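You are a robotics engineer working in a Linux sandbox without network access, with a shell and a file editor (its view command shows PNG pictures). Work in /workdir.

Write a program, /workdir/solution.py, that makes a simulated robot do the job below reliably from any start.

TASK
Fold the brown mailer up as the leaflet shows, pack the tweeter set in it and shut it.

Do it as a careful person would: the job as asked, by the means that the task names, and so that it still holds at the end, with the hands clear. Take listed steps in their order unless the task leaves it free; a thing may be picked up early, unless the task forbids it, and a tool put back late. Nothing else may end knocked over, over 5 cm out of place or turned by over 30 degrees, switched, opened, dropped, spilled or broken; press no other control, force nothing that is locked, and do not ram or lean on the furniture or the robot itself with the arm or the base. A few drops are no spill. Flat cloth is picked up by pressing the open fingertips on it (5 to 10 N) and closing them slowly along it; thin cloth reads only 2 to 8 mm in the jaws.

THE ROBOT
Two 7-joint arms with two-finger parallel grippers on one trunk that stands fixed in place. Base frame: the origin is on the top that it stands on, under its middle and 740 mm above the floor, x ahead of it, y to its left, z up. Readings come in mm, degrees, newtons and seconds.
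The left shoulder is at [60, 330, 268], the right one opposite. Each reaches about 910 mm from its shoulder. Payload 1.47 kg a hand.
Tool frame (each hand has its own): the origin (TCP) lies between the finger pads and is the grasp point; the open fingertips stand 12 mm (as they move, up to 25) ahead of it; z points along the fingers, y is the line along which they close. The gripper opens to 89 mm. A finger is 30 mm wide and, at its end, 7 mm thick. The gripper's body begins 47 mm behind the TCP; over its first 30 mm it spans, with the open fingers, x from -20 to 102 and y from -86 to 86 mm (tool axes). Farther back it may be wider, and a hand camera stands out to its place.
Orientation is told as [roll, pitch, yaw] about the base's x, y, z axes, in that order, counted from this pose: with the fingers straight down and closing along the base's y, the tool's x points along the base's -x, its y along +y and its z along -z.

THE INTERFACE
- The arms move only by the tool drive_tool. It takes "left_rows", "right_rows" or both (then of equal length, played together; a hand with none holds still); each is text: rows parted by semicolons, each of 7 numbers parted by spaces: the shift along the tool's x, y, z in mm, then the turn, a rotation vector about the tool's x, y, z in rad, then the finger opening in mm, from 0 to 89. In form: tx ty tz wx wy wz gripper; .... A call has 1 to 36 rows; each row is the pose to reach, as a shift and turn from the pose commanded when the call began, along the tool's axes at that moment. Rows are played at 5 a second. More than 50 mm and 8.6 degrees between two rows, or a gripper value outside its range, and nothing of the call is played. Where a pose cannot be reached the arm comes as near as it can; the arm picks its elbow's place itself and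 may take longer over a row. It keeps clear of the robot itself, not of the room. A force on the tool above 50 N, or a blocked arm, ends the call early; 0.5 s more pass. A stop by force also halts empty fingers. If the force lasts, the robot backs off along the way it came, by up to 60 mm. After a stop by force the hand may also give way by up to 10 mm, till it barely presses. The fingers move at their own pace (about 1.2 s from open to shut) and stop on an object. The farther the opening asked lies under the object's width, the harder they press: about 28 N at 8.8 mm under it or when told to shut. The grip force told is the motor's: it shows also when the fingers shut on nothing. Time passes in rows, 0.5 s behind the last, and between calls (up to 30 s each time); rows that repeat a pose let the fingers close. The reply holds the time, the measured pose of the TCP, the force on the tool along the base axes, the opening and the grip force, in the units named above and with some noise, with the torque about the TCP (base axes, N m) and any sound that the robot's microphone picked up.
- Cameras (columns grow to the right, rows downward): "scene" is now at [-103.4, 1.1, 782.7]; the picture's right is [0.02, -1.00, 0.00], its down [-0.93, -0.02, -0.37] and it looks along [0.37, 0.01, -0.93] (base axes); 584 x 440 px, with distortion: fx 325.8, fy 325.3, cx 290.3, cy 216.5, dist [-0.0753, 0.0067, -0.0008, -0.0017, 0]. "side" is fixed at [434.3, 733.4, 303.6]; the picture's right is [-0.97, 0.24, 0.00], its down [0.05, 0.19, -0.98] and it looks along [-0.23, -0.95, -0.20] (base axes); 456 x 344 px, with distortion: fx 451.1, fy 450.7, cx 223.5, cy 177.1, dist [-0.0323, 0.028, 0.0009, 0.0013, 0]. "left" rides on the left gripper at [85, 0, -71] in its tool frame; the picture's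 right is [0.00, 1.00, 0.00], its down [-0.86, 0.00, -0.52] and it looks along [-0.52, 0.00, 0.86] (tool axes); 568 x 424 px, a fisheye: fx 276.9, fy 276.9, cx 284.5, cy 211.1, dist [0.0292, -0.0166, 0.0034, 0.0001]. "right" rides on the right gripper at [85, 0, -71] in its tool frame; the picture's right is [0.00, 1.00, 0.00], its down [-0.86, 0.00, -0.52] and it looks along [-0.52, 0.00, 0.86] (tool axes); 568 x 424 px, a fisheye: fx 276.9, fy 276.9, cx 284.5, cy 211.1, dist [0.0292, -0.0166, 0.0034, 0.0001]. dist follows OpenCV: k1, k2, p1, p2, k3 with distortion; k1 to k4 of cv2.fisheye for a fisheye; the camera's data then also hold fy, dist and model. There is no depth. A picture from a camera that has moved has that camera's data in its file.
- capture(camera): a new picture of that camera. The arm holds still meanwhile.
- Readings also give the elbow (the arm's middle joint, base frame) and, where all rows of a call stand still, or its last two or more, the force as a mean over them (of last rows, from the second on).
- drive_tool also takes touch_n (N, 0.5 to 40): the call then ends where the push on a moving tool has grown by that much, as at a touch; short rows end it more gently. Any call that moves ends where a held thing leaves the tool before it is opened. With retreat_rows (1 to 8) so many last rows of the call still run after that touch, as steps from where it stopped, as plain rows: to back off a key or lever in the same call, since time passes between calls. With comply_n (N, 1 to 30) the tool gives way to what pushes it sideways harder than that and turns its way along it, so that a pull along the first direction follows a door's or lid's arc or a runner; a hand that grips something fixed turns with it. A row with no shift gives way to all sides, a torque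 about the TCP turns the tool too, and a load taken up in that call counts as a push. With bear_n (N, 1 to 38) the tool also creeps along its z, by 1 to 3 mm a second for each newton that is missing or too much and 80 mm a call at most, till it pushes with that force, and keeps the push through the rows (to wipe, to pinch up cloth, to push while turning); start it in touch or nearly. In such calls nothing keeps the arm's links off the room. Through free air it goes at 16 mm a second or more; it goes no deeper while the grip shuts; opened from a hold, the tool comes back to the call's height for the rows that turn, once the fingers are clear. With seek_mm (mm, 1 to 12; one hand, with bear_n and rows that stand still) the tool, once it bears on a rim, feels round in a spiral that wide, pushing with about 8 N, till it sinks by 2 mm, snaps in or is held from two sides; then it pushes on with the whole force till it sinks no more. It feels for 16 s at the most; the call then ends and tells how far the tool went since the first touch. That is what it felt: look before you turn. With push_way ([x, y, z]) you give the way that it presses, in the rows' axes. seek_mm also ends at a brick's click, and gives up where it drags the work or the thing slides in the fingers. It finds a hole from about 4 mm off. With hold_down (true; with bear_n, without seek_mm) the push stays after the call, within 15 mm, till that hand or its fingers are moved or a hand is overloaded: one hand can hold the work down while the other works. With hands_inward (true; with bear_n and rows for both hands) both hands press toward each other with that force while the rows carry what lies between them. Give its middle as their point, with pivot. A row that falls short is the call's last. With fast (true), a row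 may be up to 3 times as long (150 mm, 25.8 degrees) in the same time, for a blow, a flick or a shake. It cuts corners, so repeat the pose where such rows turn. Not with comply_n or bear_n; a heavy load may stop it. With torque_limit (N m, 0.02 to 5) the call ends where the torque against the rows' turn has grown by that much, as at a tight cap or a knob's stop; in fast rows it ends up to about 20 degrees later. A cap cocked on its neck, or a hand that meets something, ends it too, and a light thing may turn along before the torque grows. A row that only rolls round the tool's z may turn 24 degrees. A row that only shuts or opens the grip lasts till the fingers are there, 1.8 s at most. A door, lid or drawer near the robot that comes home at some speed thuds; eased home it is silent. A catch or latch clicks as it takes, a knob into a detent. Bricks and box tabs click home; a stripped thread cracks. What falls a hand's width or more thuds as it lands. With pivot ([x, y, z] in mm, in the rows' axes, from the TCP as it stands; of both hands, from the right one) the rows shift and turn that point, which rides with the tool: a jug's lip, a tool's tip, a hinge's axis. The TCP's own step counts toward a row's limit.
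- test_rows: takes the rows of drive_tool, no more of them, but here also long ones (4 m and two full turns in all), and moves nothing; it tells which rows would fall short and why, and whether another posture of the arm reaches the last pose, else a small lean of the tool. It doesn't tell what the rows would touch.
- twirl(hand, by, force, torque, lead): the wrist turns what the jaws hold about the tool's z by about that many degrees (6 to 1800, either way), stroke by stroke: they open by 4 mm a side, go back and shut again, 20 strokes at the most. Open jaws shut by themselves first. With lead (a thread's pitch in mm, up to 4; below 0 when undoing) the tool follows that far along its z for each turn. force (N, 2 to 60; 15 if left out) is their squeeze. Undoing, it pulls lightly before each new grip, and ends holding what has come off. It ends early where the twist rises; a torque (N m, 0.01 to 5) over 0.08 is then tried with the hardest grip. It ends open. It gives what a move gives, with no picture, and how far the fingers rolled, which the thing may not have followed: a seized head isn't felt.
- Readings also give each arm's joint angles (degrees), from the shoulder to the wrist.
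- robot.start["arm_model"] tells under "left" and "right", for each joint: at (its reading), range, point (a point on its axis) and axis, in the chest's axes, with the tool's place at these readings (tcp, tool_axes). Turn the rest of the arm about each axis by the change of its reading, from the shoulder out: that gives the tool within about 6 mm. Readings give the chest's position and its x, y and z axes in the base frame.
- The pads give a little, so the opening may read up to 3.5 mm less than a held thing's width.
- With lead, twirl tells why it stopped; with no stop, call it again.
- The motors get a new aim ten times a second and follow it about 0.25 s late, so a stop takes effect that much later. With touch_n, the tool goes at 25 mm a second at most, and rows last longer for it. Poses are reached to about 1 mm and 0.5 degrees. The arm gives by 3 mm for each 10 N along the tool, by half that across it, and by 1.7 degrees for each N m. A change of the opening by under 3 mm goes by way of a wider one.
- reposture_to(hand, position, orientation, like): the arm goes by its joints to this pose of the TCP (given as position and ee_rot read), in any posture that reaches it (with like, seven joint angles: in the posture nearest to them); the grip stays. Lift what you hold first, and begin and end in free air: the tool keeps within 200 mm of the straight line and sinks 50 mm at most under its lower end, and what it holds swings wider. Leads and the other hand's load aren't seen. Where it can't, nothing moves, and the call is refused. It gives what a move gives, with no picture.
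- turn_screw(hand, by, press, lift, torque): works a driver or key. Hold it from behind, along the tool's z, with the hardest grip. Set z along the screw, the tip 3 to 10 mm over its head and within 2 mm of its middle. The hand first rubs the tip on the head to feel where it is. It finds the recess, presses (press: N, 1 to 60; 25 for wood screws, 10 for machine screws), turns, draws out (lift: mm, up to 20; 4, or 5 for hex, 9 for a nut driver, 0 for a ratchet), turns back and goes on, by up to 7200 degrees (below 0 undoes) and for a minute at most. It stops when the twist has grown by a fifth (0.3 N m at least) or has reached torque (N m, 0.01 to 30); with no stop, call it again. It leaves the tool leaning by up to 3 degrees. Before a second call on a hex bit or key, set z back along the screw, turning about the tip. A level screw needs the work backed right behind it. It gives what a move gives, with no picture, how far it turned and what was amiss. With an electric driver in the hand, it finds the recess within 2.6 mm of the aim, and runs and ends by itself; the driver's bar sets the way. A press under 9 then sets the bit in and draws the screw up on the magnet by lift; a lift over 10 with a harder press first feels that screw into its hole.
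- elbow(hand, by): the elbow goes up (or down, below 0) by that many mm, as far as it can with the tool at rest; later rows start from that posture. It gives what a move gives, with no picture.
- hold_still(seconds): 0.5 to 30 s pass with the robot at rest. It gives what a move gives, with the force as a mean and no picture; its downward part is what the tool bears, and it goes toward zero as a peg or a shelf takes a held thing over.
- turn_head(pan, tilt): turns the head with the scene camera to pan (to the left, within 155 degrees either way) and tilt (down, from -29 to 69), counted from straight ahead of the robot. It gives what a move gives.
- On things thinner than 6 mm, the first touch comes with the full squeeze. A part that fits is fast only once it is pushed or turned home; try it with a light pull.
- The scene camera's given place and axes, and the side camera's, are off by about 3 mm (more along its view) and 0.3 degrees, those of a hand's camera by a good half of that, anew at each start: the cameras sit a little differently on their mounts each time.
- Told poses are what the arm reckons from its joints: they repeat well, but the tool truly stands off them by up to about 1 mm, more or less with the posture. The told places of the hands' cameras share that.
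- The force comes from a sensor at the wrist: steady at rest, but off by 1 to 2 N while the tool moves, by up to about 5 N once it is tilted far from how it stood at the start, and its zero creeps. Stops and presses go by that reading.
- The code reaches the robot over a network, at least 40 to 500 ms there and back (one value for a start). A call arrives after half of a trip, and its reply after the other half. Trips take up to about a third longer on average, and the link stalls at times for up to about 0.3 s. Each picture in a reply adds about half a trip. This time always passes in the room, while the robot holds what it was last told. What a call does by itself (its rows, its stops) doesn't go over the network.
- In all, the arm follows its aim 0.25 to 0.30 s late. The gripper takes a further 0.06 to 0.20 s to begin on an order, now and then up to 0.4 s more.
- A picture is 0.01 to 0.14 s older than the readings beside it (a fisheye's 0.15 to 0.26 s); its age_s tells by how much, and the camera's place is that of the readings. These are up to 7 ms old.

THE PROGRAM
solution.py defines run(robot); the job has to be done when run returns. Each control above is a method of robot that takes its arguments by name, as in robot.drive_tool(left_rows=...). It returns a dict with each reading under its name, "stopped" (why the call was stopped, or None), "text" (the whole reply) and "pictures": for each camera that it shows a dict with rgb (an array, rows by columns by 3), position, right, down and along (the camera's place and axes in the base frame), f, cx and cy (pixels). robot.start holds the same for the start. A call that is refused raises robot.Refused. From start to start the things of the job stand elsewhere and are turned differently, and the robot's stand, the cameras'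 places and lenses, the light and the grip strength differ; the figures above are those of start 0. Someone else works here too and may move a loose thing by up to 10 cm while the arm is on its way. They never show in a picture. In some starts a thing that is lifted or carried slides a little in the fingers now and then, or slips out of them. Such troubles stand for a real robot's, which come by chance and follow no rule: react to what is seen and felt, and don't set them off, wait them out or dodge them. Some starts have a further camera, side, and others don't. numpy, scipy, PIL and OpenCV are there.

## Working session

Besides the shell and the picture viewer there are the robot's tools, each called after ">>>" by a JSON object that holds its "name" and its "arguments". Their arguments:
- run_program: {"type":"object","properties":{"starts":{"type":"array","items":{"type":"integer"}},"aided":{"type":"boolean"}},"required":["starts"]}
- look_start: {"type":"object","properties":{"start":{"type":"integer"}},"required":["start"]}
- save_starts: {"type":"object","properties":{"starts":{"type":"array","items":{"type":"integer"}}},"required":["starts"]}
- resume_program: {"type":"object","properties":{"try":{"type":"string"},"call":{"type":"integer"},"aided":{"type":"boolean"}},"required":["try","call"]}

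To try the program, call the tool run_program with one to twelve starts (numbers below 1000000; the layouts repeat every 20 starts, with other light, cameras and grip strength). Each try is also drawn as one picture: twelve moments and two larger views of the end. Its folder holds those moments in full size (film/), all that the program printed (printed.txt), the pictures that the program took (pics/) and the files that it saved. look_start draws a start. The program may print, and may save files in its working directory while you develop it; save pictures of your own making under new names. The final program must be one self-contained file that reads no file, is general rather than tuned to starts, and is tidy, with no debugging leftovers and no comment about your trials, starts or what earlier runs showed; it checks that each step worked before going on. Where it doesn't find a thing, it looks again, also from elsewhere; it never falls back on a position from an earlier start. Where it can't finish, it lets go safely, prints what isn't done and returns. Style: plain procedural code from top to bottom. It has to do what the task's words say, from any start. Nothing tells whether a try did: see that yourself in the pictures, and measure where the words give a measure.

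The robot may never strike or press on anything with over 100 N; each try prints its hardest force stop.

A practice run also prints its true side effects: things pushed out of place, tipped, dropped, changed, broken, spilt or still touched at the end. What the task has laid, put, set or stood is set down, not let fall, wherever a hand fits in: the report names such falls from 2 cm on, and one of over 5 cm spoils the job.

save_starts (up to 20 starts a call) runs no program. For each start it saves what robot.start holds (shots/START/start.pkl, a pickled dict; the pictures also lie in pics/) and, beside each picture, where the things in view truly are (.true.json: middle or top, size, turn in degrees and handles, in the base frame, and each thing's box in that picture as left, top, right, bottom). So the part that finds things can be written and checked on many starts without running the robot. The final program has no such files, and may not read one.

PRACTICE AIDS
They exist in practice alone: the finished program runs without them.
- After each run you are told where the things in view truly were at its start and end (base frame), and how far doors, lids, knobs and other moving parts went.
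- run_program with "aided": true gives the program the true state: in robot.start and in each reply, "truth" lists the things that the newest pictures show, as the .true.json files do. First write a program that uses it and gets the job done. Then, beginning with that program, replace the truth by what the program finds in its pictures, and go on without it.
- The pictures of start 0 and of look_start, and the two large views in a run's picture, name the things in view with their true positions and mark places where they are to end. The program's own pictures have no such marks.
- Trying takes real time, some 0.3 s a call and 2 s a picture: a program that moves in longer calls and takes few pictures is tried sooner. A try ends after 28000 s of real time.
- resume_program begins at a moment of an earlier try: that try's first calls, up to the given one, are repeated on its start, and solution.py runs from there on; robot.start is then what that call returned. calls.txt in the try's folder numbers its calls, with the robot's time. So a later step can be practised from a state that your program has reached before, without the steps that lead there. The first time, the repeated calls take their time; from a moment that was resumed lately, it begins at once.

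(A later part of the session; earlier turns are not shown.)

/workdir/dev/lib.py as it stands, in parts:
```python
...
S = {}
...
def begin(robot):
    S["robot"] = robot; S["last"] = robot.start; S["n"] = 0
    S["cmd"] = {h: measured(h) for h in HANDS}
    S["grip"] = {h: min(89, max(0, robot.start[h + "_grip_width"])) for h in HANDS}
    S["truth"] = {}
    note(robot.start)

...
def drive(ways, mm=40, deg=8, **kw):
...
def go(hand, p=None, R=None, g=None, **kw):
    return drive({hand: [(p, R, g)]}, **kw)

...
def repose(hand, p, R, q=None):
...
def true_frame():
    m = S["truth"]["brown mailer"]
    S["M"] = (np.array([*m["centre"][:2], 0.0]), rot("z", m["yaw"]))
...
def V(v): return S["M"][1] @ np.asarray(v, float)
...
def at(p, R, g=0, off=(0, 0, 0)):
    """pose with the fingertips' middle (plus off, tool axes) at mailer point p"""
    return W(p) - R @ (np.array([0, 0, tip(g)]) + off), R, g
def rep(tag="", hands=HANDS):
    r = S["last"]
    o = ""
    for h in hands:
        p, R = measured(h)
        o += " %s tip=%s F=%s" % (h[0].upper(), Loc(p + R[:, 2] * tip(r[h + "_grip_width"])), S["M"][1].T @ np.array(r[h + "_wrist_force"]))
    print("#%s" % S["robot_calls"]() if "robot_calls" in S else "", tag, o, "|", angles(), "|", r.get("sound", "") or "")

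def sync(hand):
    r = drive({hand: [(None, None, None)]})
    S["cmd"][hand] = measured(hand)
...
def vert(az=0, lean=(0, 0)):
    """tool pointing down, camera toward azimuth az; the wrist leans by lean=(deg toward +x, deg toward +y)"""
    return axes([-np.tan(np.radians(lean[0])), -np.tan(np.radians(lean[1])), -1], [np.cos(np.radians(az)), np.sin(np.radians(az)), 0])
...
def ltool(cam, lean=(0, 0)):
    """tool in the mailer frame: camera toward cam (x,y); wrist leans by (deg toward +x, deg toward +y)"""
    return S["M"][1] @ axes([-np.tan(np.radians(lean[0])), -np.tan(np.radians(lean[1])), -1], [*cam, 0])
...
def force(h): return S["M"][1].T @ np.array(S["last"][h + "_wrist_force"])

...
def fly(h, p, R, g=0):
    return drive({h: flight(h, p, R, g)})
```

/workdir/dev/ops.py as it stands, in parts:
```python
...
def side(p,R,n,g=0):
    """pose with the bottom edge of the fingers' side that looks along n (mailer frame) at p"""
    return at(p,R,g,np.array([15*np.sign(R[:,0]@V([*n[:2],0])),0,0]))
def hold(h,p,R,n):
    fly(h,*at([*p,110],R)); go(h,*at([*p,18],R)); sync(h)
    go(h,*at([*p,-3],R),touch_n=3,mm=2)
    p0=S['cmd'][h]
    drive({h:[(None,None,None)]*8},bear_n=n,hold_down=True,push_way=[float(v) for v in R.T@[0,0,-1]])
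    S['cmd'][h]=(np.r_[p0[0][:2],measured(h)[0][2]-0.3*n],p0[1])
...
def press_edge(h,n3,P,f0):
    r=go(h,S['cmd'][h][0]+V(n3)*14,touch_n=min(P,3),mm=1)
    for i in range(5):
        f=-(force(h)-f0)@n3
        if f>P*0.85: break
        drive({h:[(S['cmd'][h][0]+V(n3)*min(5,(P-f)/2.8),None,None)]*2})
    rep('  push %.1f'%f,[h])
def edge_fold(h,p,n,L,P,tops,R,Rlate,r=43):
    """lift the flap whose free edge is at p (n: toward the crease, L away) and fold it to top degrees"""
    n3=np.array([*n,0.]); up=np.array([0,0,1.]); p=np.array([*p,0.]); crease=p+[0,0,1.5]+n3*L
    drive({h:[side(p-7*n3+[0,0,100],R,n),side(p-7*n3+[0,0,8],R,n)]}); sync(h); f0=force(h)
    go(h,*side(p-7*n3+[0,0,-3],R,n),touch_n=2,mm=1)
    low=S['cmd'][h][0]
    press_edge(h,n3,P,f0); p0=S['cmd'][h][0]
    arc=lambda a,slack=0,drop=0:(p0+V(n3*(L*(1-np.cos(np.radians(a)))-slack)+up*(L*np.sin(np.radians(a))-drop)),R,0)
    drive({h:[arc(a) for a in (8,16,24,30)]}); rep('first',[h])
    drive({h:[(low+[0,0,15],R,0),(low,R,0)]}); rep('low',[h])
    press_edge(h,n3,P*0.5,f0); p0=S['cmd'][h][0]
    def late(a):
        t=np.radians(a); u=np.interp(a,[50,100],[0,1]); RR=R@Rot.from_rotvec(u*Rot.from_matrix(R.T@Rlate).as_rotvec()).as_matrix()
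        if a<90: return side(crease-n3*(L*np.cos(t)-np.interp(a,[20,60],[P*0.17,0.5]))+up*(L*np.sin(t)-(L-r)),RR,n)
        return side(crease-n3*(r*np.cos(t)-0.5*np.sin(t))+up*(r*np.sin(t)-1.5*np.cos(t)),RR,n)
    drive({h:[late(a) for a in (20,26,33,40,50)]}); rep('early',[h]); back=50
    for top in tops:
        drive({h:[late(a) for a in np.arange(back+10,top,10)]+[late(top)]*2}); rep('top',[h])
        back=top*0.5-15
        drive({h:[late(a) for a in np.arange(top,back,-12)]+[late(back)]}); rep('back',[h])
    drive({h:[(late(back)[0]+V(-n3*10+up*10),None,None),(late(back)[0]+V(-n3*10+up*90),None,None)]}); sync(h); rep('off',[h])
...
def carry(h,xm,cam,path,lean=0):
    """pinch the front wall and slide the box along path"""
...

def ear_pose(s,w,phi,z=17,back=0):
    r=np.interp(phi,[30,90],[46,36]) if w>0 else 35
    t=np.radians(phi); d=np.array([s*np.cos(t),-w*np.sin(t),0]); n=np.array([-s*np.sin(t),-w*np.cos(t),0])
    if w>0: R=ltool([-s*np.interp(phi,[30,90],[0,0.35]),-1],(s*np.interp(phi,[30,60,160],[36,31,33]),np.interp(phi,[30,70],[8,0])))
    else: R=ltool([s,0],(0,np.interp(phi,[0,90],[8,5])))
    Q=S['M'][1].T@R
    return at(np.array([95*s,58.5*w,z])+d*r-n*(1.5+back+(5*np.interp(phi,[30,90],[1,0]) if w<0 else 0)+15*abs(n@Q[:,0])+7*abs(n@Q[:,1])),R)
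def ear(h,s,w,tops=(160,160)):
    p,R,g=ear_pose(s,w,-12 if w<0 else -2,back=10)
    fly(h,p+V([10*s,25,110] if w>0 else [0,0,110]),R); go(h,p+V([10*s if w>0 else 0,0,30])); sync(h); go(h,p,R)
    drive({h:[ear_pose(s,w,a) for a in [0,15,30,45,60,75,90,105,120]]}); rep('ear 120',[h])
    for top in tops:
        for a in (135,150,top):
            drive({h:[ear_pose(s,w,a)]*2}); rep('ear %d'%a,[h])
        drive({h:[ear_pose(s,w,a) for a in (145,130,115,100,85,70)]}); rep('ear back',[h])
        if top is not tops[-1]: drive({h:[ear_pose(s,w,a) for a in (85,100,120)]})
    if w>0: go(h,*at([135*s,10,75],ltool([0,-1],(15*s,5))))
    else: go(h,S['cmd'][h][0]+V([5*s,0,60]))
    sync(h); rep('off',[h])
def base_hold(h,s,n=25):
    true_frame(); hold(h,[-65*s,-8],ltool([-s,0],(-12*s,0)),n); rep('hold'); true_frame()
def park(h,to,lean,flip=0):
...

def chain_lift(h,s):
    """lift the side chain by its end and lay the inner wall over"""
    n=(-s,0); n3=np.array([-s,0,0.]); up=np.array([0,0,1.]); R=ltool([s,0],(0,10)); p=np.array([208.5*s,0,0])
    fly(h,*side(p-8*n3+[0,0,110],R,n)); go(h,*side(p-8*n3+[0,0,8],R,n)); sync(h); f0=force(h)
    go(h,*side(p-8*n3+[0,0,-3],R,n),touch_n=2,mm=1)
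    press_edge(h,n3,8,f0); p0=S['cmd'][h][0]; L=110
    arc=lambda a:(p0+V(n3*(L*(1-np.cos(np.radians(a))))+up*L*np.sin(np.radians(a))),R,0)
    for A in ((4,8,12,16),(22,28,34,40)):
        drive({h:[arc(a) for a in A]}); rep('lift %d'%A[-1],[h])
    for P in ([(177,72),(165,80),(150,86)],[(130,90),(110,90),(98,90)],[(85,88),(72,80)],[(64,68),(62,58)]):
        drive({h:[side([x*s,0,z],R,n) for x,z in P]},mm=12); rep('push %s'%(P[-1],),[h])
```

```bash
cd /workdir; python3 - <<'E'
s=open('/workdir/dev/ops.py').read()
s=s.replace("else: R=ltool([s,0],(0,np.interp(phi,[0,90],[8,5])))","else: R=ltool([0,-1],(s*np.interp(phi,[60,150],[0,10]),np.interp(phi,[0,90],[8,3])))")
s=s.replace("(5*np.interp(phi,[30,90],[1,0]) if w<0 else 0)","(4*np.interp(phi,[30,90],[1,0]) if w<0 else 0)")
s=s.replace("""        for a in (135,150,top):
            drive({h:[ear_pose(s,w,a)]*2}); rep('ear %d'%a,[h])
""","""        drive({h:[ear_pose(s,w,a) for a in (135,150,160,top,top)]}); rep('ear %d'%top,[h])
""")
s=s.replace("; rep('ear 120',[h])","")
s=s.replace("p+V([10*s,25,110] if w>0 else [0,0,110])","p+V([10*s,25,110] if w>0 else [0,0,60])")
i=s.index('def chain_lift')
s=s[:i]+'''def chain_lift(h,s):
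    """lift the side chain by its end and lay the inner wall over"""
    n=(-s,0); n3=np.array([-s,0,0.]); up=np.array([0,0,1.]); R=ltool([-s,0],(0,8)); p=np.array([208.5*s,0,0])
    fly(h,*side(p-8*n3+[0,0,70],R,n)); go(h,*side(p-8*n3+[0,0,8],R,n)); sync(h); f0=force(h)
    go(h,*side(p-8*n3+[0,0,-3],R,n),touch_n=2,mm=1)
    press_edge(h,n3,8,f0); p0=S['cmd'][h][0]; L=110
    arc=lambda a:(p0+V(n3*(L*(1-np.cos(np.radians(a))))+up*L*np.sin(np.radians(a))),R,0)
    for A in ((4,8,12,16),(22,28,34,40)):
        drive({h:[arc(a) for a in A]}); rep('lift %d'%A[-1],[h])
    def lead(x,z,turn=1,g=0,lean=0):
        R=ltool([-s*np.cos(turn*np.pi/2),-np.sin(turn*np.pi/2)],(lean*s,8*(1-turn))); Q=S['M'][1].T@R
        return at([s*(x+15*abs(Q[0,0])+(7+g/2)*abs(Q[0,1])),0,z+g/2*np.sin(np.radians(lean))],R,g)
    S['lead']=lead
    for P in ([(172,74,0),(160,80,0),(145,84,0)],[(130,86,.33),(115,86,.67),(100,86,1)],[(85,86),(72,78)],[(64,68),(62,58)]):
        drive({h:[lead(*q) for q in P]},mm=12); rep('push %s'%(P[-1],),[h])
def roll(h,s):
    lead=S['lead']
    drive({h:[lead(62,58,1,g,g/5) for g in range(5,61,5)]}); rep('open',[h])
    for x,z,g,l in ((62,50,50,12),(63,42,42,12),(66,34,36,10),(70,26,28,8),(74,20,22,5),(78,16,16,2),(80,14,10,0),(81,14,4,0)):
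        drive({h:[lead(x,z,1,g,l)]*2},mm=5); rep('roll %s g=%.1f'%((x,z,g),S['last'][h+'_grip_width']),[h])
    drive({h:[(None,None,40)]}); rep('opened',[h])
    go(h,S['cmd'][h][0]+[0,0,90]); rep('off',[h])
'''
open('/workdir/dev/ops.py','w').write(s)
E
cat > solution.py <<'E'
import sys; sys.path.insert(0,'/workdir/dev')
from ops import *
from lib import print
def run(robot):
    begin(robot); true_frame()
    carry('right',25,1,[(230,50,-90)])
    go('right',S['cmd']['right'][0]+[30,-150,70])
    repose('right',[330,-150,280],vert(170))
    base_hold('left',1,25)
    ear('right',1,1,(168.,)); true_frame()
    ear('right',1,-1,(165.,)); true_frame()
    chain_lift('right',1)
    roll('right',1)
E
sed -i 's/^def rep(tag="", hands=HANDS):/def rep(tag="", hands=HANDS):\n    if S.get("quiet"): return/' dev/lib.py; grep -n "sound" runs/027_start7/*.txt | head -3
```

```text
(no output)
```

>>> {"name": "resume_program", "arguments": {"try": "025_start7", "call": 154, "aided": true}}

```text
start 7: the program ran to its end; ended at 373 s after 57 calls; force stops 0; side effects: pk mailer is still touched; picture: runs/028_start7/film.png
truly, at the start (base frame, mm): brown mailer middle [246.0, -151.0, 2.0], turned 79.0 degrees; tweeter set middle [205.0, 242.0, 19.0], turned 65.0 degrees; brown mailer inside top [242.0, -150.0, 3.0], turned 79.0 degrees; brown mailer right inner wall middle [280.0, 30.0, 2.0], turned to 0.0 degrees (shut 90.0, open 0.0); brown mailer left front ear middle [305.0, -283.0, 2.0], turned to -0.0 degrees (shut 90.0, open 0.0); brown mailer right wall top middle [275.0, 1.0, 2.0], turned to 0.0 degrees (shut 90.0, open 0.0); brown mailer right front ear middle [349.0, -48.0, 2.0], turned to -0.0 degrees (shut 90.0, open 0.0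); brown mailer right outer wall middle [269.0, -28.0, 2.0], turned to -0.0 degrees (shut 90.0, open 0.0); brown mailer front wall middle [328.0, -166.0, 2.0], turned to 0.0 degrees (shut 90.0, open 0.0); brown mailer left wall top middle [218.0, -303.0, 2.0], turned to 0.0 degrees (shut 90.0, open 0.0); brown mailer left outer wall middle [224.0, -274.0, 2.0], turned to -0.0 degrees (shut 90.0, open 0.0); brown mailer left inner wall middle [213.0, -332.0, 2.0], turned to 0.0 degrees (shut 90.0, open 0.0); brown mailer right back ear middle [188.0, -18.0, 2.0], turned to 0.0 degrees (shut 90.0, open 0.0); brown mailer left back ear middle [144.0, -254.0, 2.0], turned to 0.0 degrees (shut 90.0, open 0.0); brown mailer right lid wing middle [103.0, -16.0, 2.0], turned to 0.0 degrees (shut 90.0, open 0.0); brown mailer back wall middle [165.0, -136.0, 2.0], turned to -0.0 degrees (shut 90.0, open 0.0)
truly, at the end (base frame, mm): brown mailer middle [237.0, 50.0, 2.0], turned -86.0 degrees; tweeter set middle [232.0, 331.0, 19.0], turned 180.0 degrees; brown mailer inside top [241.0, 51.0, 3.0], turned -86.0 degrees; brown mailer left outer wall middle [229.0, 175.0, 2.0], turned to 0.3 degrees (shut 90.0, open 0.0); brown mailer left front ear middle [159.0, 165.0, 23.0], turned to -11.8 degrees (shut 90.0, open 0.0); brown mailer front wall middle [171.0, 46.0, 26.0], turned to 67.5 degrees (shut 90.0, open 0.0); brown mailer left back ear middle [296.0, 174.0, 25.0], turned to -1.0 degrees (shut 90.0, open 0.0); brown mailer left wall top middle [227.0, 205.0, 2.0], turned to 0.8 degrees (shut 90.0, open 0.0); brown mailer right lid wing middle [335.0, -49.0, 105.0], turned to 0.5 degrees (shut 90.0, open 0.0); brown mailer back wall middle [304.0, 55.0, 26.0], turned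 to 67.7 degrees (shut 90.0, open 0.0); brown mailer right back ear middle [287.0, -45.0, 34.0], turned to 80.4 degrees (shut 90.0, open 0.0); brown mailer right front ear middle [201.0, -47.0, 34.0], turned to 89.9 degrees (shut 90.0, open 0.0); brown mailer left inner wall middle [225.0, 234.0, 3.0], turned to 0.2 degrees (shut 90.0, open 0.0); brown mailer right outer wall middle [246.0, -74.0, 5.0], turned to 7.3 degrees (shut 90.0, open 0.0); brown mailer lid middle [328.0, 57.0, 104.0], turned to 7.2 degrees (shut 90.0, open 0.0); brown mailer left lid wing middle [321.0, 163.0, 105.0], turned to 0.3 degrees (shut 90.0, open 0.0)
truly, parts that move: brown mailer right inner wall turns from 90 (shut) to 0 (open) degrees: 0 at the start, 0 to 11.6 on the way, 0.6 at the end; brown mailer left front ear turns from 90 (shut) to 0 (open) degrees: -0 at the start, -11.8 to -0 on the way, -11.8 at the end; brown mailer right wall top turns from 90 (shut) to 0 (open) degrees: 0 at the start, 0 to 16.4 on the way, 16.4 at the end; brown mailer right front ear turns from 90 (shut) to 0 (open) degrees: -0 at the start, -11.8 to 172 on the way, 89.9 at the end; brown mailer right outer wall turns from 90 (shut) to 0 (open) degrees: -0 at the start, -0 to 29 on the way, 7.3 at the end; brown mailer front wall turns from 90 (shut) to 0 (open) degrees: 0 at the start, 0 to 85.2 on the way, 67.5 at the end; brown mailer left wall top turns from 90 (shut) to 0 (open) degrees: 0 at the start, 0 to 0.9 on the way, 0.8 at the end; brown mailer left outer wall turns from 90 (shut) to 0 (open) degrees: -0 at the start, -0 to 0.4 on the way, 0.3 at the end
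```

```bash
cd /workdir; dev/lg | sed -E 's/lfe=-1[12]\.. //g; s/LID=[67].. //'
```

```text
 FW pinched 2.9 R tip=[24.4 -59.1 27.4] F=[0.3 0.3 -0.5] | M=[229, 0, 2.0] -90 FW=85.2 BW=72.7 rfe=-11.8 
 carried R tip=[25. -59. 28.2] F=[0.6 0.3 -0.5] | M=[229, 50, 2.0] -90 tilt1 FW=84.9 BW=72.2 rfe=-11.8 
 off L tip=[-180.2 69.5 235.4] F=[-0.5 -0.2 -0.4] R tip=[24.6 -66.9 158.5] F=[0.3 0.3 -0.7] | M=[229, 50, 2.0] -90 FW=83.7 BW=72.2 rfe=-11.8 
 hold L tip=[-64.2 -6.6 5.4] F=[-3.9 -7.7 25.4] R tip=[200.4 101. 256.4] F=[0.4 0.3 -0.6] | M=[229, 50, 2.0] -90 FW=83.6 BW=72.2 rfe=-11.8 
 ear 168 R tip=[63.4 34.1 17.6] F=[0.2 -0.9 -0.7] | M=[231, 50, 2.0] -89 FW=83.6 BW=67.8 rfe=-11.8 rbe=156.7 
 ear back R tip=[121.4 26.6 16.9] F=[0.1 -0. -0.8] | M=[231, 50, 2.0] -89 FW=83.6 BW=67.7 rfe=-11.8 rbe=80.4 
 off R tip=[134.8 10.5 74.5] F=[0.4 -0. -0.6] | M=[231, 50, 2.0] -89 FW=83.6 BW=67.7 rfe=-11.8 rbe=80.4 
 ear 165 R tip=[64.1 -32.4 16.8] F=[1. 2.1 -0.3] | M=[238, 51, 2.0] -86 FW=67.5 BW=67.7 rfe=172 rbe=80.3 
 ear back R tip=[119.9 -30.5 16.5] F=[0.1 0.1 -0.6] | M=[238, 51, 2.0] -86 FW=67.4 BW=67.7 rfe=90.1 rbe=80.3 
 off R tip=[124.8 -30.6 76.6] F=[0.4 0.2 -0.8] | M=[238, 51, 2.0] -86 FW=67.4 BW=67.7 rfe=89.9 rbe=80.3 
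 push 8.8 R tip=[223.7 -0. 1.2] F=[9. 1.7 2.3] | M=[238, 51, 2.0] -86 FW=67.4 BW=67.7 rfe=89.9 rbe=80.3 
 lift 16 R tip=[218.6 -0.4 31. ] F=[3.7 -0.9 0.2] | M=[237, 51, 2.0] -86 FW=67.4 BW=67.7 rfe=89.8 rbe=80.3 ro=7.8 rt=8.9 ri=8.2
 lift 40 R tip=[196. -0.4 72. ] F=[2.2 0.3 -0.4] | M=[237, 51, 2.0] -86 FW=67.4 BW=67.7 rfe=89.8 rbe=80.3 ro=29 rt=12.7 ri=11.6 
 push (145, 84, 0) R tip=[159.6 0.1 83.5] F=[0.6 0.2 -0.8] | M=[237, 51, 2.0] -86 FW=67.4 BW=67.7 rfe=89.8 rbe=80.3 ro=7.3 rt=16.4 
 push (100, 86, 1) R tip=[106.2 0.2 85.7] F=[0.4 0.5 -0.5] | M=[237, 51, 2.0] -86 FW=67.4 BW=67.7 rfe=89.8 rbe=80.3 ro=7.3 rt=16.4 
 push (72, 78) R tip=[79.1 -0.1 77.7] F=[0.2 0.3 -0.7] | M=[237, 51, 2.0] -86 FW=67.4 BW=67.7 rfe=89.8 rbe=80.3 ro=7.3 rt=16.4 
 push (62, 58) R tip=[69.4 0.2 57. ] F=[0.3 0.5 -0.5] | M=[237, 51, 2.0] -86 FW=67.4 BW=67.7 rfe=89.8 rbe=80.3 ro=7.3 rt=16.4 
 open R tip=[98.1 -0.1 64.1] F=[0.5 0.3 -0.5] | M=[237, 51, 2.0] -86 FW=67.4 BW=67.7 rfe=89.8 rbe=80.2 ro=7.3 rt=16.4 
 roll (62, 50, 50) g=49.5 R tip=[93.7 0.9 54.9] F=[0.4 0.2 -0.5] | M=[237, 51, 2.0] -86 FW=67.4 BW=67.7 rfe=89.8 rbe=80.2 ro=7.3 rt=16.4 
 roll (63, 42, 42) g=41.6 R tip=[90.3 0.7 46. ] F=[0.4 0.2 -0.5] | M=[237, 51, 2.0] -86 FW=67.4 BW=67.7 rfe=89.8 rbe=80.2 ro=7.3 rt=16.4 
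 roll (66, 34, 36) g=35.6 R tip=[91.5 0.6 36.3] F=[0.4 0.2 -0.4] | M=[237, 51, 2.0] -86 FW=67.4 BW=67.7 rfe=89.8 rbe=80.2 ro=7.3 rt=16.4 
 roll (70, 26, 28) g=27.9 R tip=[90.3 0.8 27.6] F=[0.4 0.2 -0.6] | M=[237, 51, 2.0] -86 FW=67.4 BW=67.7 rfe=89.8 rbe=81.2 ro=7.3 rt=16.4 
 roll (74, 20, 22) g=22.0 R tip=[92. 0.8 20.7] F=[0.3 0.1 -0.6] | M=[237, 51, 2.0] -86 FW=67.4 BW=67.7 rfe=89.8 rbe=82 ro=7.3 rt=16.4 
 roll (78, 16, 16) g=15.6 R tip=[93.2 0.8 15.7] F=[0.4 0.3 -0.7] | M=[237, 51, 2.0] -86 FW=67.4 BW=67.7 rfe=89.8 rbe=84.5 ro=7.3 rt=16.4 
 roll (80, 14, 10) g=9.2 R tip=[92.1 0.9 13.5] F=[0.6 0.4 -0.6] | M=[237, 50, 2.0] -86 FW=67.5 BW=67.7 rfe=89.9 rbe=89.4 ro=7.3 rt=16.4 
 roll (81, 14, 4) g=3.5 R tip=[90. 0.6 13.8] F=[0.8 0.1 -0.6] | M=[237, 50, 2.0] -86 FW=67.5 BW=67.7 rfe=95.3 rbe=95.7 ro=7.3 rt=16.4 
 opened R tip=[90. 0.6 14.4] F=[0.5 0.3 -0.6] | M=[237, 50, 2.0] -86 FW=67.5 BW=67.7 rfe=89.9 rbe=80.4 ro=7.3 rt=16.4 
 off R tip=[90.2 0.1 104.6] F=[0.2 0.4 -0.8] | M=[237, 50, 2.0] -86 FW=67.5 BW=67.7 rfe=89.9 rbe=80.4 ro=7.3 
211 372.8 s drive_tool
21:03
```

```bash
cd /workdir; python3 - <<'E'
s=open('/workdir/dev/ops.py').read()
s=s.replace("""def hold(h,p,R,n):
    fly(h,*at([*p,110],R)); go(h,*at([*p,18],R)); sync(h)
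    go(h,*at([*p,-3],R),touch_n=3,mm=2)""","""def hold(h,p,R,n,g=0):
    fly(h,*at([*p,110],R,g),); go(h,*at([*p,18],R,g)); sync(h)
    go(h,*at([*p,-3],R,g),touch_n=3,mm=2)""")
s=s.replace("hold(h,[-65*s,-8],ltool([-s,0],(-12*s,0)),n)","hold(h,[-65*s,-4],ltool([-s,0],(-10*s,0)),n,54)")
s=s.replace("def ear_pose(s,w,phi,z=17,back=0):","def ear_pose(s,w,phi,z=13,back=0):")
s=s.replace("""    press_edge(h,n3,8,f0); p0=S['cmd'][h][0]; L=110
    arc=lambda a:(p0+V(n3*(L*(1-np.cos(np.radians(a))))+up*L*np.sin(np.radians(a))),R,0)
    for A in ((4,8,12,16),(22,28,34,40)):
        drive({h:[arc(a) for a in A]}); rep('lift %d'%A[-1],[h])
""","""    low=S['cmd'][h][0]
    press_edge(h,n3,8,f0); p0=S['cmd'][h][0]; L=110
    arc=lambda a,a0=0:(p0+V(n3*L*(np.cos(np.radians(a0))-np.cos(np.radians(a)))+up*L*(np.sin(np.radians(a))-np.sin(np.radians(a0)))),R,0)
    drive({h:[arc(a) for a in (4,8,12,16,22,28,34,40)]}); rep('lift',[h])
    drive({h:[(low+[0,0,40],R,0),(low,R,0)]}); rep('low',[h])
    press_edge(h,n3,4,f0); p0=S['cmd'][h][0]
    for A in ((12,18,24,30),(36,42,48),(54,60,66)):
        drive({h:[arc(a,7) for a in A]}); rep('lift %d'%A[-1],[h])
""")
s=s.replace("([(172,74,0),(160,80,0),(145,84,0)],[(130,86,.33),(115,86,.67),(100,86,1)],[(85,86),(72,78)],[(64,68),(62,58)])","([(128,88,.33),(114,88,.67),(100,86,1)],[(85,84),(72,76)],[(64,66),(62,58)])")
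s+='''
def right_walls(h,s):
    R=ltool([0,-1],(5*s,5))
    drive({h:[side([60*s,-95,90],R,(0,1)),side([60*s,-90,35],R,(0,1))]}); sync(h)
    for y in (-64,-60,-56):
        drive({h:[side([60*s,y,35],R,(0,1))]*2},mm=10); rep('FW push %d'%y,[h])
    drive({h:[side([60*s,-80,35],R,(0,1)),side([60*s,-80,100],R,(0,1))]}); rep('FW left',[h])
    R=ltool([0,-1],(10*s,0))
    drive({h:[side([120*s,-40,215],R,(0,-1)),side([120*s,165,215],R,(0,-1)),side([60*s,165,160],R,(0,-1))]}); sync(h)
    for y in (70,50,30):
        drive({h:[side([60*s,y,160],R,(0,-1))]*2},mm=15); rep('BW push %d'%y,[h])
    drive({h:[side([60*s,120,160],R,(0,-1)),side([120*s,130,215],R,(0,-1))]}); rep('BW left',[h])
    drive({h:[side([160*s,0,215],R,(0,-1))]}); sync(h)
'''
open('/workdir/dev/ops.py','w').write(s)
E
grep -n reposture runs/028_start7/calls.txt | tail -1
cat > solution.py <<'E'
import sys; sys.path.insert(0,'/workdir/dev')
from ops import *
from lib import print
def run(robot):
    begin(robot); true_frame()
    base_hold('left',1,28)
    ear('right',1,1,(168.,)); true_frame()
    ear('right',1,-1,(158.,)); true_frame()
    right_walls('right',1); true_frame()
    chain_lift('right',1)
    roll('right',1)
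E
```

```text
165:165 304.0 s reposture_to
```

>>> {"name": "resume_program", "arguments": {"try": "028_start7", "call": 165, "aided": true}}

```text
start 7: the program ran to its end; ended at 405 s after 68 calls; force stops 0; side effects: pk mailer is still touched; picture: runs/029_start7/film.png
truly, at the start (base frame, mm): brown mailer middle [246.0, -151.0, 2.0], turned 79.0 degrees; tweeter set middle [205.0, 242.0, 19.0], turned 65.0 degrees; brown mailer inside top [242.0, -150.0, 3.0], turned 79.0 degrees; brown mailer right inner wall middle [280.0, 30.0, 2.0], turned to 0.0 degrees (shut 90.0, open 0.0); brown mailer left front ear middle [305.0, -283.0, 2.0], turned to -0.0 degrees (shut 90.0, open 0.0); brown mailer right wall top middle [275.0, 1.0, 2.0], turned to 0.0 degrees (shut 90.0, open 0.0); brown mailer right front ear middle [349.0, -48.0, 2.0], turned to -0.0 degrees (shut 90.0, open 0.0); brown mailer right outer wall middle [269.0, -28.0, 2.0], turned to -0.0 degrees (shut 90.0, open 0.0); brown mailer front wall middle [328.0, -166.0, 2.0], turned to 0.0 degrees (shut 90.0, open 0.0); brown mailer left wall top middle [218.0, -303.0, 2.0], turned to 0.0 degrees (shut 90.0, open 0.0); brown mailer left outer wall middle [224.0, -274.0, 2.0], turned to -0.0 degrees (shut 90.0, open 0.0); brown mailer left inner wall middle [213.0, -332.0, 2.0], turned to 0.0 degrees (shut 90.0, open 0.0); brown mailer right back ear middle [188.0, -18.0, 2.0], turned to 0.0 degrees (shut 90.0, open 0.0); brown mailer left back ear middle [144.0, -254.0, 2.0], turned to 0.0 degrees (shut 90.0, open 0.0); brown mailer right lid wing middle [103.0, -16.0, 2.0], turned to 0.0 degrees (shut 90.0, open 0.0); brown mailer back wall middle [165.0, -136.0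, 2.0], turned to -0.0 degrees (shut 90.0, open 0.0)
truly, at the end (base frame, mm): brown mailer middle [224.0, 50.0, 2.0], turned -95.0 degrees; tweeter set middle [232.0, 331.0, 19.0], turned 180.0 degrees; brown mailer inside top [228.0, 49.0, 3.0], turned -95.0 degrees; brown mailer left outer wall middle [235.0, 174.0, 2.0], turned to 0.8 degrees (shut 90.0, open 0.0); brown mailer right lid wing middle [290.0, -63.0, 108.0], turned to 0.3 degrees (shut 90.0, open 0.0); brown mailer left front ear middle [167.0, 174.0, 25.0], turned to -11.7 degrees (shut 90.0, open 0.0); brown mailer left back ear middle [299.0, 163.0, 25.0], turned to -0.9 degrees (shut 90.0, open 0.0); brown mailer front wall middle [161.0, 55.0, 27.0], turned to 75.2 degrees (shut 90.0, open 0.0); brown mailer back wall middle [288.0, 44.0, 27.0], turned to 72.1 degrees (shut 90.0, open 0.0); brown mailer left wall top middle [238.0, 204.0, 2.0], turned to 0.8 degrees (shut 90.0, open 0.0); brown mailer right back ear middle [256.0, -51.0, 33.0], turned to 84.0 degrees (shut 90.0, open 0.0); brown mailer right front ear middle [176.0, -45.0, 32.0], turned to 81.2 degrees (shut 90.0, open 0.0); brown mailer lid middle [299.0, 43.0, 107.0], turned to 14.7 degrees (shut 90.0, open 0.0); brown mailer left inner wall middle [240.0, 233.0, 3.0], turned to 0.2 degrees (shut 90.0, open 0.0); brown mailer left lid wing middle [309.0, 149.0, 108.0], turned to 0.3 degrees (shut 90.0, open 0.0); brown mailer right outer wall middle [213.0, -75.0, 2.0], turned to 1.0 degrees (shut 90.0, open 0.0)
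truly, parts that move: brown mailer right inner wall turns from 90 (shut) to 0 (open) degrees: 0 at the start, -0.1 to 0.2 on the way, 0.2 at the end; brown mailer left front ear turns from 90 (shut) to 0 (open) degrees: -0 at the start, -11.8 to -0 on the way, -11.7 at the end; brown mailer right wall top turns from 90 (shut) to 0 (open) degrees: 0 at the start, -0.2 to 0.3 on the way, 0.3 at the end; brown mailer right front ear turns from 90 (shut) to 0 (open) degrees: -0 at the start, -11.8 to 155.3 on the way, 81.2 at the end; brown mailer right outer wall turns from 90 (shut) to 0 (open) degrees: -0 at the start, -0 to 1 on the way, 1 at the end; brown mailer front wall turns from 90 (shut) to 0 (open) degrees: 0 at the start, 0 to 89.2 on the way, 75.2 at the end; brown mailer left wall top turns from 90 (shut) to 0 (open) degrees: 0 at the start, 0 to 0.9 on the way, 0.8 at the end; brown mailer left outer wall turns from 90 (shut) to 0 (open) degrees: -0 at the start, -0 to 2.3 on the way, 0.8 at the end
```

```bash
cd /workdir; dev/lg | sed -E 's/lfe=-1[12]\.. //g; s/LID=[67].. //'
```

```text
 hold L tip=[-64.4 -2.5 4.8] F=[-2.2 -4.7 26.6] R tip=[200.4 101.1 256.3] F=[0.2 -0. -0.7] | M=[229, 50, 2.0] -90 FW=83.6 BW=72.2 rfe=-11.8 
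 ear 168 R tip=[63.3 34.1 12.6] F=[0.2 -1.2 -0.5] | M=[230, 50, 2.0] -90 FW=83.6 BW=66.5 rfe=-11.8 rbe=163.9 LID=7.3
 ear back R tip=[121.3 26.5 12.8] F=[0.2 0.3 -0.7] | M=[230, 50, 2.0] -90 FW=83.6 BW=66.5 rfe=-11.8 rbe=84.1 
 off R tip=[134.2 10.1 75. ] F=[0.4 0.2 -0.7] | M=[230, 50, 2.0] -90 FW=83.6 BW=66.5 rfe=-11.8 rbe=84 
 ear 158 R tip=[69.3 -28.3 12.4] F=[0.2 1. -0.3] | M=[230, 50, 2.0] -90 FW=80.5 BW=66.5 rfe=155.3 rbe=84 
 ear back R tip=[121.2 -30.3 12.4] F=[0.3 0.4 -0.7] | M=[230, 50, 2.0] -90 FW=80.1 BW=66.5 rfe=81.4 rbe=84 
 off R tip=[125.7 -30. 72.1] F=[0.4 0.3 -0.9] | M=[230, 50, 2.0] -90 FW=80.1 BW=66.5 rfe=81.2 rbe=84 
 FW push -64 R tip=[60. -78.9 36.6] F=[0.6 -1. -0.4] | M=[230, 50, 2.0] -90 FW=85.7 BW=66.5 rfe=81.2 rbe=84 LID=7.3
 FW push -60 R tip=[60.2 -76.1 36.9] F=[0.7 -3.2 -0.1] | M=[230, 50, 2.0] -90 FW=88.1 BW=66.5 rfe=81.2 rbe=84 LID=7.3
 FW push -56 R tip=[60.4 -73.1 37.1] F=[0.7 -5.1 0.8] | M=[232, 50, 2.0] -89 FW=89.2 BW=66.5 rfe=81.2 rbe=84 LID=7.3
 FW left R tip=[60.7 -95. 102. ] F=[0.1 0.2 -0.7] | M=[232, 50, 2.0] -89 FW=83.8 BW=66.5 rfe=81.2 rbe=84 LID=7.3
 BW push 70 R tip=[59.9 85.7 160.3] F=[0.3 3.9 -0.8] | M=[231, 50, 2.0] -90 FW=81.2 BW=73.6 rfe=81.2 rbe=84 LID=18.3 TF=5.6
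 BW push 50 R tip=[61.7 68.6 160.2] F=[3.4 8.7 -0.5] | M=[229, 48, 3.0] -91 tilt1 FW=78.5 BW=71.1 rfe=81.2 rbe=84 LID=28.3 TF=5.6
 BW push 30 R tip=[60.7 50.2 161.1] F=[2.2 11. -0.2] | M=[223, 49, 5.0] -96 tilt2 FW=75.2 BW=68.9 rfe=81.2 rbe=84 lo=2.3 LID=36.2 TF=-3
 BW left R tip=[120. 144.8 214.8] F=[0.3 -0. -0.7] | M=[224, 49, 2.0] -95 FW=75.2 BW=72.2 rfe=81.1 rbe=83.9 LID=14.8 TF=-3
 push 6.8 R tip=[223.5 -0.5 0.8] F=[7.3 1.3 2.4] | M=[224, 49, 2.0] -95 FW=75.2 BW=72.1 rbe=83.9 LID=14.8
 lift R tip=[194.7 -0.4 72. ] F=[0.3 0.2 -0.7] | M=[224, 49, 2.0] -95 FW=75.2 BW=72.1 rbe=83.9 
 low R tip=[231.8 -0.4 1.1] F=[0.4 0.3 -0.6] | M=[224, 49, 2.0] -95 FW=75.2 BW=72.1 rbe=83.9 LID=14.8
 push -0.1 R tip=[223.6 -0.5 0.8] F=[0.5 0.1 -0.7] | M=[224, 49, 2.0] -95 FW=75.2 BW=72.1 rbe=83.9 LID=14.8
 lift 30 R tip=[210. -0.4 42.7] F=[0.4 0.4 -0.7] | M=[224, 49, 2.0] -95 FW=75.2 BW=72.1 rfe=81.1 rbe=83.9 
 lift 48 R tip=[188. 0.2 69. ] F=[0.4 0.1 -0.8] | M=[224, 49, 2.0] -95 FW=75.2 BW=72.1 rfe=81.1 rbe=83.9 
 lift 66 R tip=[158.7 0.3 87.8] F=[0.3 0.1 -0.7] | M=[224, 49, 2.0] -95 FW=75.2 BW=72.1 rfe=81.1 rbe=83.9 
 push (100, 86, 1) R tip=[107.2 0.5 85.1] F=[0.3 0.2 -0.6] | M=[224, 49, 2.0] -95 FW=75.2 BW=72.1 rfe=81.1 rbe=83.9 
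 push (72, 76) R tip=[79.6 1.1 75. ] F=[0.4 0.3 -0.8] | M=[224, 49, 2.0] -95 FW=75.2 BW=72.1 rfe=81.1 rbe=83.9 LID=14.8
 push (62, 58) R tip=[69.8 1. 57. ] F=[0.6 0.5 -0.6] | M=[224, 49, 2.0] -95 FW=75.2 BW=72.1 rfe=81.1 rbe=83.9 LID=14.8
 open R tip=[98.5 0.9 63.5] F=[0.4 0.2 -0.9] | M=[224, 49, 2.0] -95 FW=75.2 BW=72.1 rfe=81.1 rbe=83.9 
 roll (62, 50, 50) g=50.4 R tip=[93.6 1.2 54.4] F=[0.4 0.2 -0.7] | M=[224, 49, 2.0] -95 FW=75.2 BW=72.1 rfe=81.1 rbe=83.9 
 roll (63, 42, 42) g=42.5 R tip=[90.9 1.7 45.8] F=[0.3 0.3 -0.8] | M=[224, 49, 2.0] -95 FW=75.2 BW=72.1 rfe=81.1 rbe=83.9 
 roll (66, 34, 36) g=36.3 R tip=[90.7 0.4 36.7] F=[0.3 0.1 -0.7] | M=[224, 49, 2.0] -95 FW=75.2 BW=72.1 rfe=81.1 rbe=83.9 
 roll (70, 26, 28) g=28.4 R tip=[91.3 1. 27.4] F=[0.4 0.2 -0.7] | M=[224, 49, 2.0] -95 FW=75.2 BW=72.1 rfe=81.1 rbe=83.9 
 roll (74, 20, 22) g=22.0 R tip=[92.4 0.8 20.4] F=[0.3 0.3 -0.8] | M=[224, 49, 2.0] -95 FW=75.2 BW=72.1 rfe=81.2 rbe=83.9 
 roll (78, 16, 16) g=16.1 R tip=[93.2 0.6 15.4] F=[0.5 0.1 -0.6] | M=[224, 49, 2.0] -95 FW=75.2 BW=72.1 rfe=83.3 rbe=83.9 
 roll (80, 14, 10) g=10.3 R tip=[92.4 0.6 13.5] F=[0.5 0.1 -0.6] | M=[224, 49, 2.0] -95 FW=75.2 BW=72.1 rfe=87.9 rbe=87.8 
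 roll (81, 14, 4) g=4.8 R tip=[90.1 0.9 12.9] F=[0.7 0.2 -0.6] | M=[224, 49, 2.0] -95 FW=75.2 BW=72.1 rfe=93.9 rbe=93.9 
 opened R tip=[90.1 0.9 13.6] F=[0.3 0.1 -0.7] | M=[224, 50, 2.0] -95 FW=75.2 BW=72.1 rfe=81.2 rbe=84 
 off R tip=[90.6 0.9 103.9] F=[0.4 0.2 -0.7] | M=[224, 50, 2.0] -95 FW=75.2 BW=72.1 rfe=81.2 rbe=84 LID=14.7
233 405.4 s drive_tool
21:10
```

```bash
cd /workdir; python3 - <<'E'
s=open('/workdir/dev/ops.py').read()
s=s.replace("hold(h,[-65*s,-4],ltool([-s,0],(-10*s,0)),n,54)","hold(h,[-62*s,-12],ltool([-s,0],(-10*s,0)),n,38)")
i=s.index("    press_edge(h,n3,8,f0); p0"); j=s.index("    def lead(")
s=s[:i]+'''    def lift(A,a0,P):
        p0=S['cmd'][h][0]; more=0
        for a in A:
            t,t0=np.radians(a),np.radians(a0); L=110-more-np.interp(a-a0,[0,14],[0,1.8])
            go(h,p0+V(n3*(110*np.cos(t0)-L*np.cos(t))+up*(L*np.sin(t)-110*np.sin(t0))),mm=4)
            f=(force(h)-f0)@(up*np.sin(t)-n3*np.cos(t)); more+=np.clip((P-f)/4,-1,1); rep('lift %d P=%.1f'%(a,f),[h])
    press_edge(h,n3,8,f0); lift((5,11,20,30,40),0,6)
    drive({h:[(low+[0,0,40],R,0),(low,R,0)]}); rep('low',[h])
    press_edge(h,n3,5,f0); lift((16,30,48,66),7,3.5)
'''+s[j:]
s=s.replace("for y in (-64,-60,-56):","for y in (-59,):").replace("for y in (70,50,30):","for y in (70,50,35):")
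open('/workdir/dev/ops.py','w').write(s)
E
```

```text
(no output)
```

>>> {"name": "resume_program", "arguments": {"try": "028_start7", "call": 165, "aided": true}}

```text
start 7: the program ran to its end; ended at 410 s after 70 calls; force stops 0; side effects: pk mailer is still touched; picture: runs/030_start7/film.png
truly, at the start (base frame, mm): brown mailer middle [246.0, -151.0, 2.0], turned 79.0 degrees; tweeter set middle [205.0, 242.0, 19.0], turned 65.0 degrees; brown mailer inside top [242.0, -150.0, 3.0], turned 79.0 degrees; brown mailer right inner wall middle [280.0, 30.0, 2.0], turned to 0.0 degrees (shut 90.0, open 0.0); brown mailer left front ear middle [305.0, -283.0, 2.0], turned to -0.0 degrees (shut 90.0, open 0.0); brown mailer right wall top middle [275.0, 1.0, 2.0], turned to 0.0 degrees (shut 90.0, open 0.0); brown mailer right front ear middle [349.0, -48.0, 2.0], turned to -0.0 degrees (shut 90.0, open 0.0); brown mailer right outer wall middle [269.0, -28.0, 2.0], turned to -0.0 degrees (shut 90.0, open 0.0); brown mailer front wall middle [328.0, -166.0, 2.0], turned to 0.0 degrees (shut 90.0, open 0.0); brown mailer left wall top middle [218.0, -303.0, 2.0], turned to 0.0 degrees (shut 90.0, open 0.0); brown mailer left outer wall middle [224.0, -274.0, 2.0], turned to -0.0 degrees (shut 90.0, open 0.0); brown mailer left inner wall middle [213.0, -332.0, 2.0], turned to 0.0 degrees (shut 90.0, open 0.0); brown mailer right back ear middle [188.0, -18.0, 2.0], turned to 0.0 degrees (shut 90.0, open 0.0); brown mailer left back ear middle [144.0, -254.0, 2.0], turned to 0.0 degrees (shut 90.0, open 0.0); brown mailer right lid wing middle [103.0, -16.0, 2.0], turned to 0.0 degrees (shut 90.0, open 0.0); brown mailer back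 wall middle [165.0, -136.0, 2.0], turned to -0.0 degrees (shut 90.0, open 0.0)
truly, at the end (base frame, mm): brown mailer middle [230.0, 49.0, 2.0], turned -91.0 degrees; tweeter set middle [232.0, 331.0, 19.0], turned 180.0 degrees; brown mailer inside top [234.0, 48.0, 3.0], turned -91.0 degrees; brown mailer left outer wall middle [232.0, 174.0, 2.0], turned to 0.3 degrees (shut 90.0, open 0.0); brown mailer left front ear middle [168.0, 169.0, 26.0], turned to -11.7 degrees (shut 90.0, open 0.0); brown mailer right lid wing middle [302.0, -59.0, 109.0], turned to 0.3 degrees (shut 90.0, open 0.0); brown mailer front wall middle [170.0, 50.0, 28.0], turned to 82.9 degrees (shut 90.0, open 0.0); brown mailer left back ear middle [295.0, 167.0, 26.0], turned to -1.0 degrees (shut 90.0, open 0.0); brown mailer left wall top middle [233.0, 203.0, 2.0], turned to 0.8 degrees (shut 90.0, open 0.0); brown mailer back wall middle [293.0, 47.0, 27.0], turned to 76.1 degrees (shut 90.0, open 0.0); brown mailer right back ear middle [266.0, -50.0, 32.0], turned to 83.7 degrees (shut 90.0, open 0.0); brown mailer right front ear middle [192.0, -49.0, 30.0], turned to 81.5 degrees (shut 90.0, open 0.0); brown mailer lid middle [305.0, 47.0, 108.0], turned to 8.0 degrees (shut 90.0, open 0.0); brown mailer left inner wall middle [234.0, 233.0, 2.0], turned to 0.2 degrees (shut 90.0, open 0.0); brown mailer left lid wing middle [307.0, 153.0, 109.0], turned to 0.3 degrees (shut 90.0, open 0.0); brown mailer right outer wall middle [227.0, -76.0, 2.0], turned to 0.1 degrees (shut 90.0, open 0.0)
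truly, parts that move: brown mailer right inner wall turns from 90 (shut) to 0 (open) degrees: 0 at the start, -1.3 to 21.4 on the way, 5.2 at the end; brown mailer left front ear turns from 90 (shut) to 0 (open) degrees: -0 at the start, -11.8 to -0 on the way, -11.7 at the end; brown mailer right wall top turns from 90 (shut) to 0 (open) degrees: 0 at the start, -0.6 to 19.8 on the way, 7.3 at the end; brown mailer right front ear turns from 90 (shut) to 0 (open) degrees: -0 at the start, -11.8 to 156.4 on the way, 81.5 at the end; brown mailer right outer wall turns from 90 (shut) to 0 (open) degrees: -0 at the start, -0 to 7.8 on the way, 0.1 at the end; brown mailer front wall turns from 90 (shut) to 0 (open) degrees: 0 at the start, 0 to 88.8 on the way, 82.9 at the end; brown mailer left wall top turns from 90 (shut) to 0 (open) degrees: 0 at the start, 0 to 0.9 on the way, 0.8 at the end; brown mailer left outer wall turns from 90 (shut) to 0 (open) degrees: -0 at the start, -0 to 0.3 on the way, 0.3 at the end
```

```bash
cd /workdir; dev/lg 'FW push' | sed -E 's/lfe=-1[12]\.. //g; s/LID=[67].. //'
```

```text
 FW push -59 R tip=[60.5 -75.1 36.8] F=[-0.4 -4. 0.5] | M=[230, 50, 2.0] -90 FW=88.8 BW=66.6 rfe=81.5 rbe=83.7 LID=7.3
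 FW left R tip=[59.6 -94.3 101.1] F=[-0.1 0.3 -0.3] | M=[231, 50, 2.0] -90 FW=83.8 BW=66.6 rfe=81.5 rbe=83.7 LID=7.3
 BW push 70 R tip=[60. 84.4 159.8] F=[0.2 0.3 -0.7] | M=[231, 50, 2.0] -90 FW=83.8 BW=81.6 rfe=81.5 rbe=83.6 
 BW push 50 R tip=[60. 65.4 159.5] F=[0.6 2.1 0.1] | M=[231, 49, 2.0] -90 FW=83.8 BW=84.4 rfe=81.5 rbe=83.6 LID=12.8 
 BW push 35 R tip=[60.9 52. 159.3] F=[3. 6.7 -0.6] | M=[229, 49, 2.0] -91 FW=83.3 BW=83.4 rfe=81.5 rbe=83.6 LID=19.6 TF=-13
 BW left R tip=[119.8 144. 214.8] F=[0.5 -0. -0.4] | M=[229, 48, 2.0] -91 FW=83.3 BW=76.8 rfe=81.5 rbe=83.6 LID=8.1 TF=-6.2
 push 9.5 R tip=[223.3 -0.6 1.2] F=[9.6 3.1 2.3] | M=[229, 48, 2.0] -91 FW=83.2 BW=76.8 rfe=81.5 rbe=83.6 
 lift 5 P=7.2 R tip=[222.8 -1.4 8.8] F=[7.4 0.7 -0.5] | M=[229, 49, 2.0] -91 FW=83.2 BW=76.7 rfe=81.5 rbe=83.6 rt=2.5 ri=2.2
 lift 11 P=8.2 R tip=[220.3 -1.2 20.5] F=[8.4 0.6 0.3] | M=[229, 49, 2.0] -91 FW=83.2 BW=76.7 rfe=81.5 rbe=83.6 ro=2.1 rt=8.3 ri=8.2
 lift 20 P=4.8 R tip=[214.8 -1.1 37.6] F=[5. -0.7 0.3] | M=[229, 49, 2.0] -91 FW=83.2 BW=76.7 rfe=81.5 rbe=83.6 ro=7.8 rt=12.3 ri=11.7
 lift 30 R tip=[204.9 -0.3 55.2] F=[0.7 0.3 -0.7] | M=[229, 49, 2.0] -91 FW=83.2 BW=76.7 rfe=81.5 rbe=83.6 ri=-1.3
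 lift 40 R tip=[192.3 -0.1 70.3] F=[0.5 0.3 -0.7] | M=[229, 49, 2.0] -91 FW=83.2 BW=76.7 rfe=81.5 rbe=83.6 ri=-1.3
 low R tip=[231.7 -0.2 1. ] F=[1.2 0.8 1.1] | M=[229, 49, 2.0] -91 FW=83.2 BW=76.7 rfe=81.5 rt=-0.6 LID=8.1
 push 5.4 R tip=[223. -0.5 0.6] F=[5.6 1.6 0.6] | M=[229, 49, 2.0] -91 FW=83.2 BW=76.7 rfe=81.5 rbe=83.6 ri=-1.2
 lift 16 P=10.0 R tip=[221. -1.3 16.2] F=[10.3 0.8 0.7] | M=[229, 49, 2.0] -91 FW=83.2 BW=76.7 rfe=81.5 rbe=83.6 rt=8.4 ri=7.8
 lift 30 P=5.5 R tip=[208.6 -1.2 41.9] F=[5.7 0.1 1.1] | M=[229, 49, 2.0] -91 FW=83.2 BW=76.7 rfe=81.5 rbe=83.6 ro=2.8 rt=19.8 ri=21.4
 lift 48 R tip=[185.4 -0. 68.9] F=[0.7 0.2 -0.8] | M=[229, 49, 2.0] -91 FW=83.2 BW=76.7 rfe=81.5 rbe=83.6 rt=7.3 ri=5.2
 lift 66 R tip=[156.1 -0.4 86.6] F=[0.6 0.2 -0.8] | M=[229, 49, 2.0] -91 FW=83.2 BW=76.7 rfe=81.5 rbe=83.6 rt=7.3 ri=5.2
 push (100, 86, 1) R tip=[106.6 -0.5 85.3] F=[0.6 0.3 -0.6] | M=[229, 49, 2.0] -91 FW=83.2 BW=76.7 rfe=81.5 rbe=83.6 rt=7.3
 push (72, 76) R tip=[78.5 0.1 75.3] F=[0.4 0.2 -0.6] | M=[229, 49, 2.0] -91 FW=83.2 BW=76.7 rfe=81.5 rbe=83.6 rt=7.3 LID=8
 push (62, 58) R tip=[69.1 0.1 57.2] F=[0.4 0.3 -0.7] | M=[229, 49, 2.0] -91 FW=83.2 BW=76.7 rfe=81.5 rbe=83.6 rt=7.3 LID=8
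 open R tip=[98.5 0. 63.3] F=[0.3 0.2 -0.7] | M=[230, 49, 2.0] -91 FW=83.2 BW=76.7 rfe=81.5 rbe=83.6 rt=7.3 ri=5.2
 roll (62, 50, 50) g=50.4 R tip=[92.9 0.2 54.5] F=[0.4 0.2 -0.6] | M=[230, 49, 2.0] -91 FW=83.2 BW=76.7 rfe=81.5 rbe=83.6 rt=7.3 ri=5.2
 roll (63, 42, 42) g=41.6 R tip=[90.5 0.6 45.3] F=[0.3 0.2 -0.6] | M=[230, 49, 2.0] -91 FW=83.2 BW=76.7 rfe=81.5 rbe=83.6 rt=7.3 ri=5.2
 roll (66, 34, 36) g=35.6 R tip=[90.1 -0. 36.4] F=[0.3 0.3 -0.7] | M=[230, 49, 2.0] -91 FW=83.2 BW=76.7 rfe=81.5 rbe=83.6 rt=7.3 ri=5.2
 roll (70, 26, 28) g=28.4 R tip=[90.8 0.2 26.9] F=[0.3 0.2 -0.6] | M=[230, 49, 2.0] -91 FW=83.2 BW=76.7 rfe=81.5 rbe=83.6 rt=7.3 ri=5.2
 roll (74, 20, 22) g=21.6 R tip=[91.8 0.5 20.3] F=[0.3 0.2 -0.6] | M=[230, 49, 2.0] -91 FW=83.2 BW=76.7 rfe=82.2 rbe=83.6 rt=7.3 ri=5.2
 roll (78, 16, 16) g=16.1 R tip=[93.2 -0.5 15.6] F=[0.5 0.2 -0.6] | M=[230, 49, 2.0] -91 FW=83.1 BW=76.7 rfe=83.5 rbe=83.7 rt=7.3 ri=5.2
 roll (80, 14, 10) g=10.3 R tip=[92.6 -0. 13.1] F=[0.6 -0.1 -0.7] | M=[230, 49, 2.0] -91 FW=83.1 BW=76.7 rfe=87.8 rbe=87.7 rt=7.3 ri=5.2
 roll (81, 14, 4) g=4.4 R tip=[90.1 0.3 13.5] F=[0.5 -0.1 -0.7] | M=[230, 49, 2.0] -91 FW=82.9 BW=76.1 rfe=94 rbe=93.9 rt=7.3 ri=5.2
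 opened R tip=[90.1 0.3 14.2] F=[0.2 0.1 -0.7] | M=[230, 49, 2.0] -91 FW=82.9 BW=76.1 rfe=81.5 rbe=83.7 rt=7.3 ri=5.2
 off R tip=[90. 0.1 104.3] F=[0.3 0. -0.6] | M=[230, 49, 2.0] -91 FW=82.9 BW=76.1 rfe=81.5 rbe=83.7 LID=8
235 409.9 s drive_tool
21:16
```

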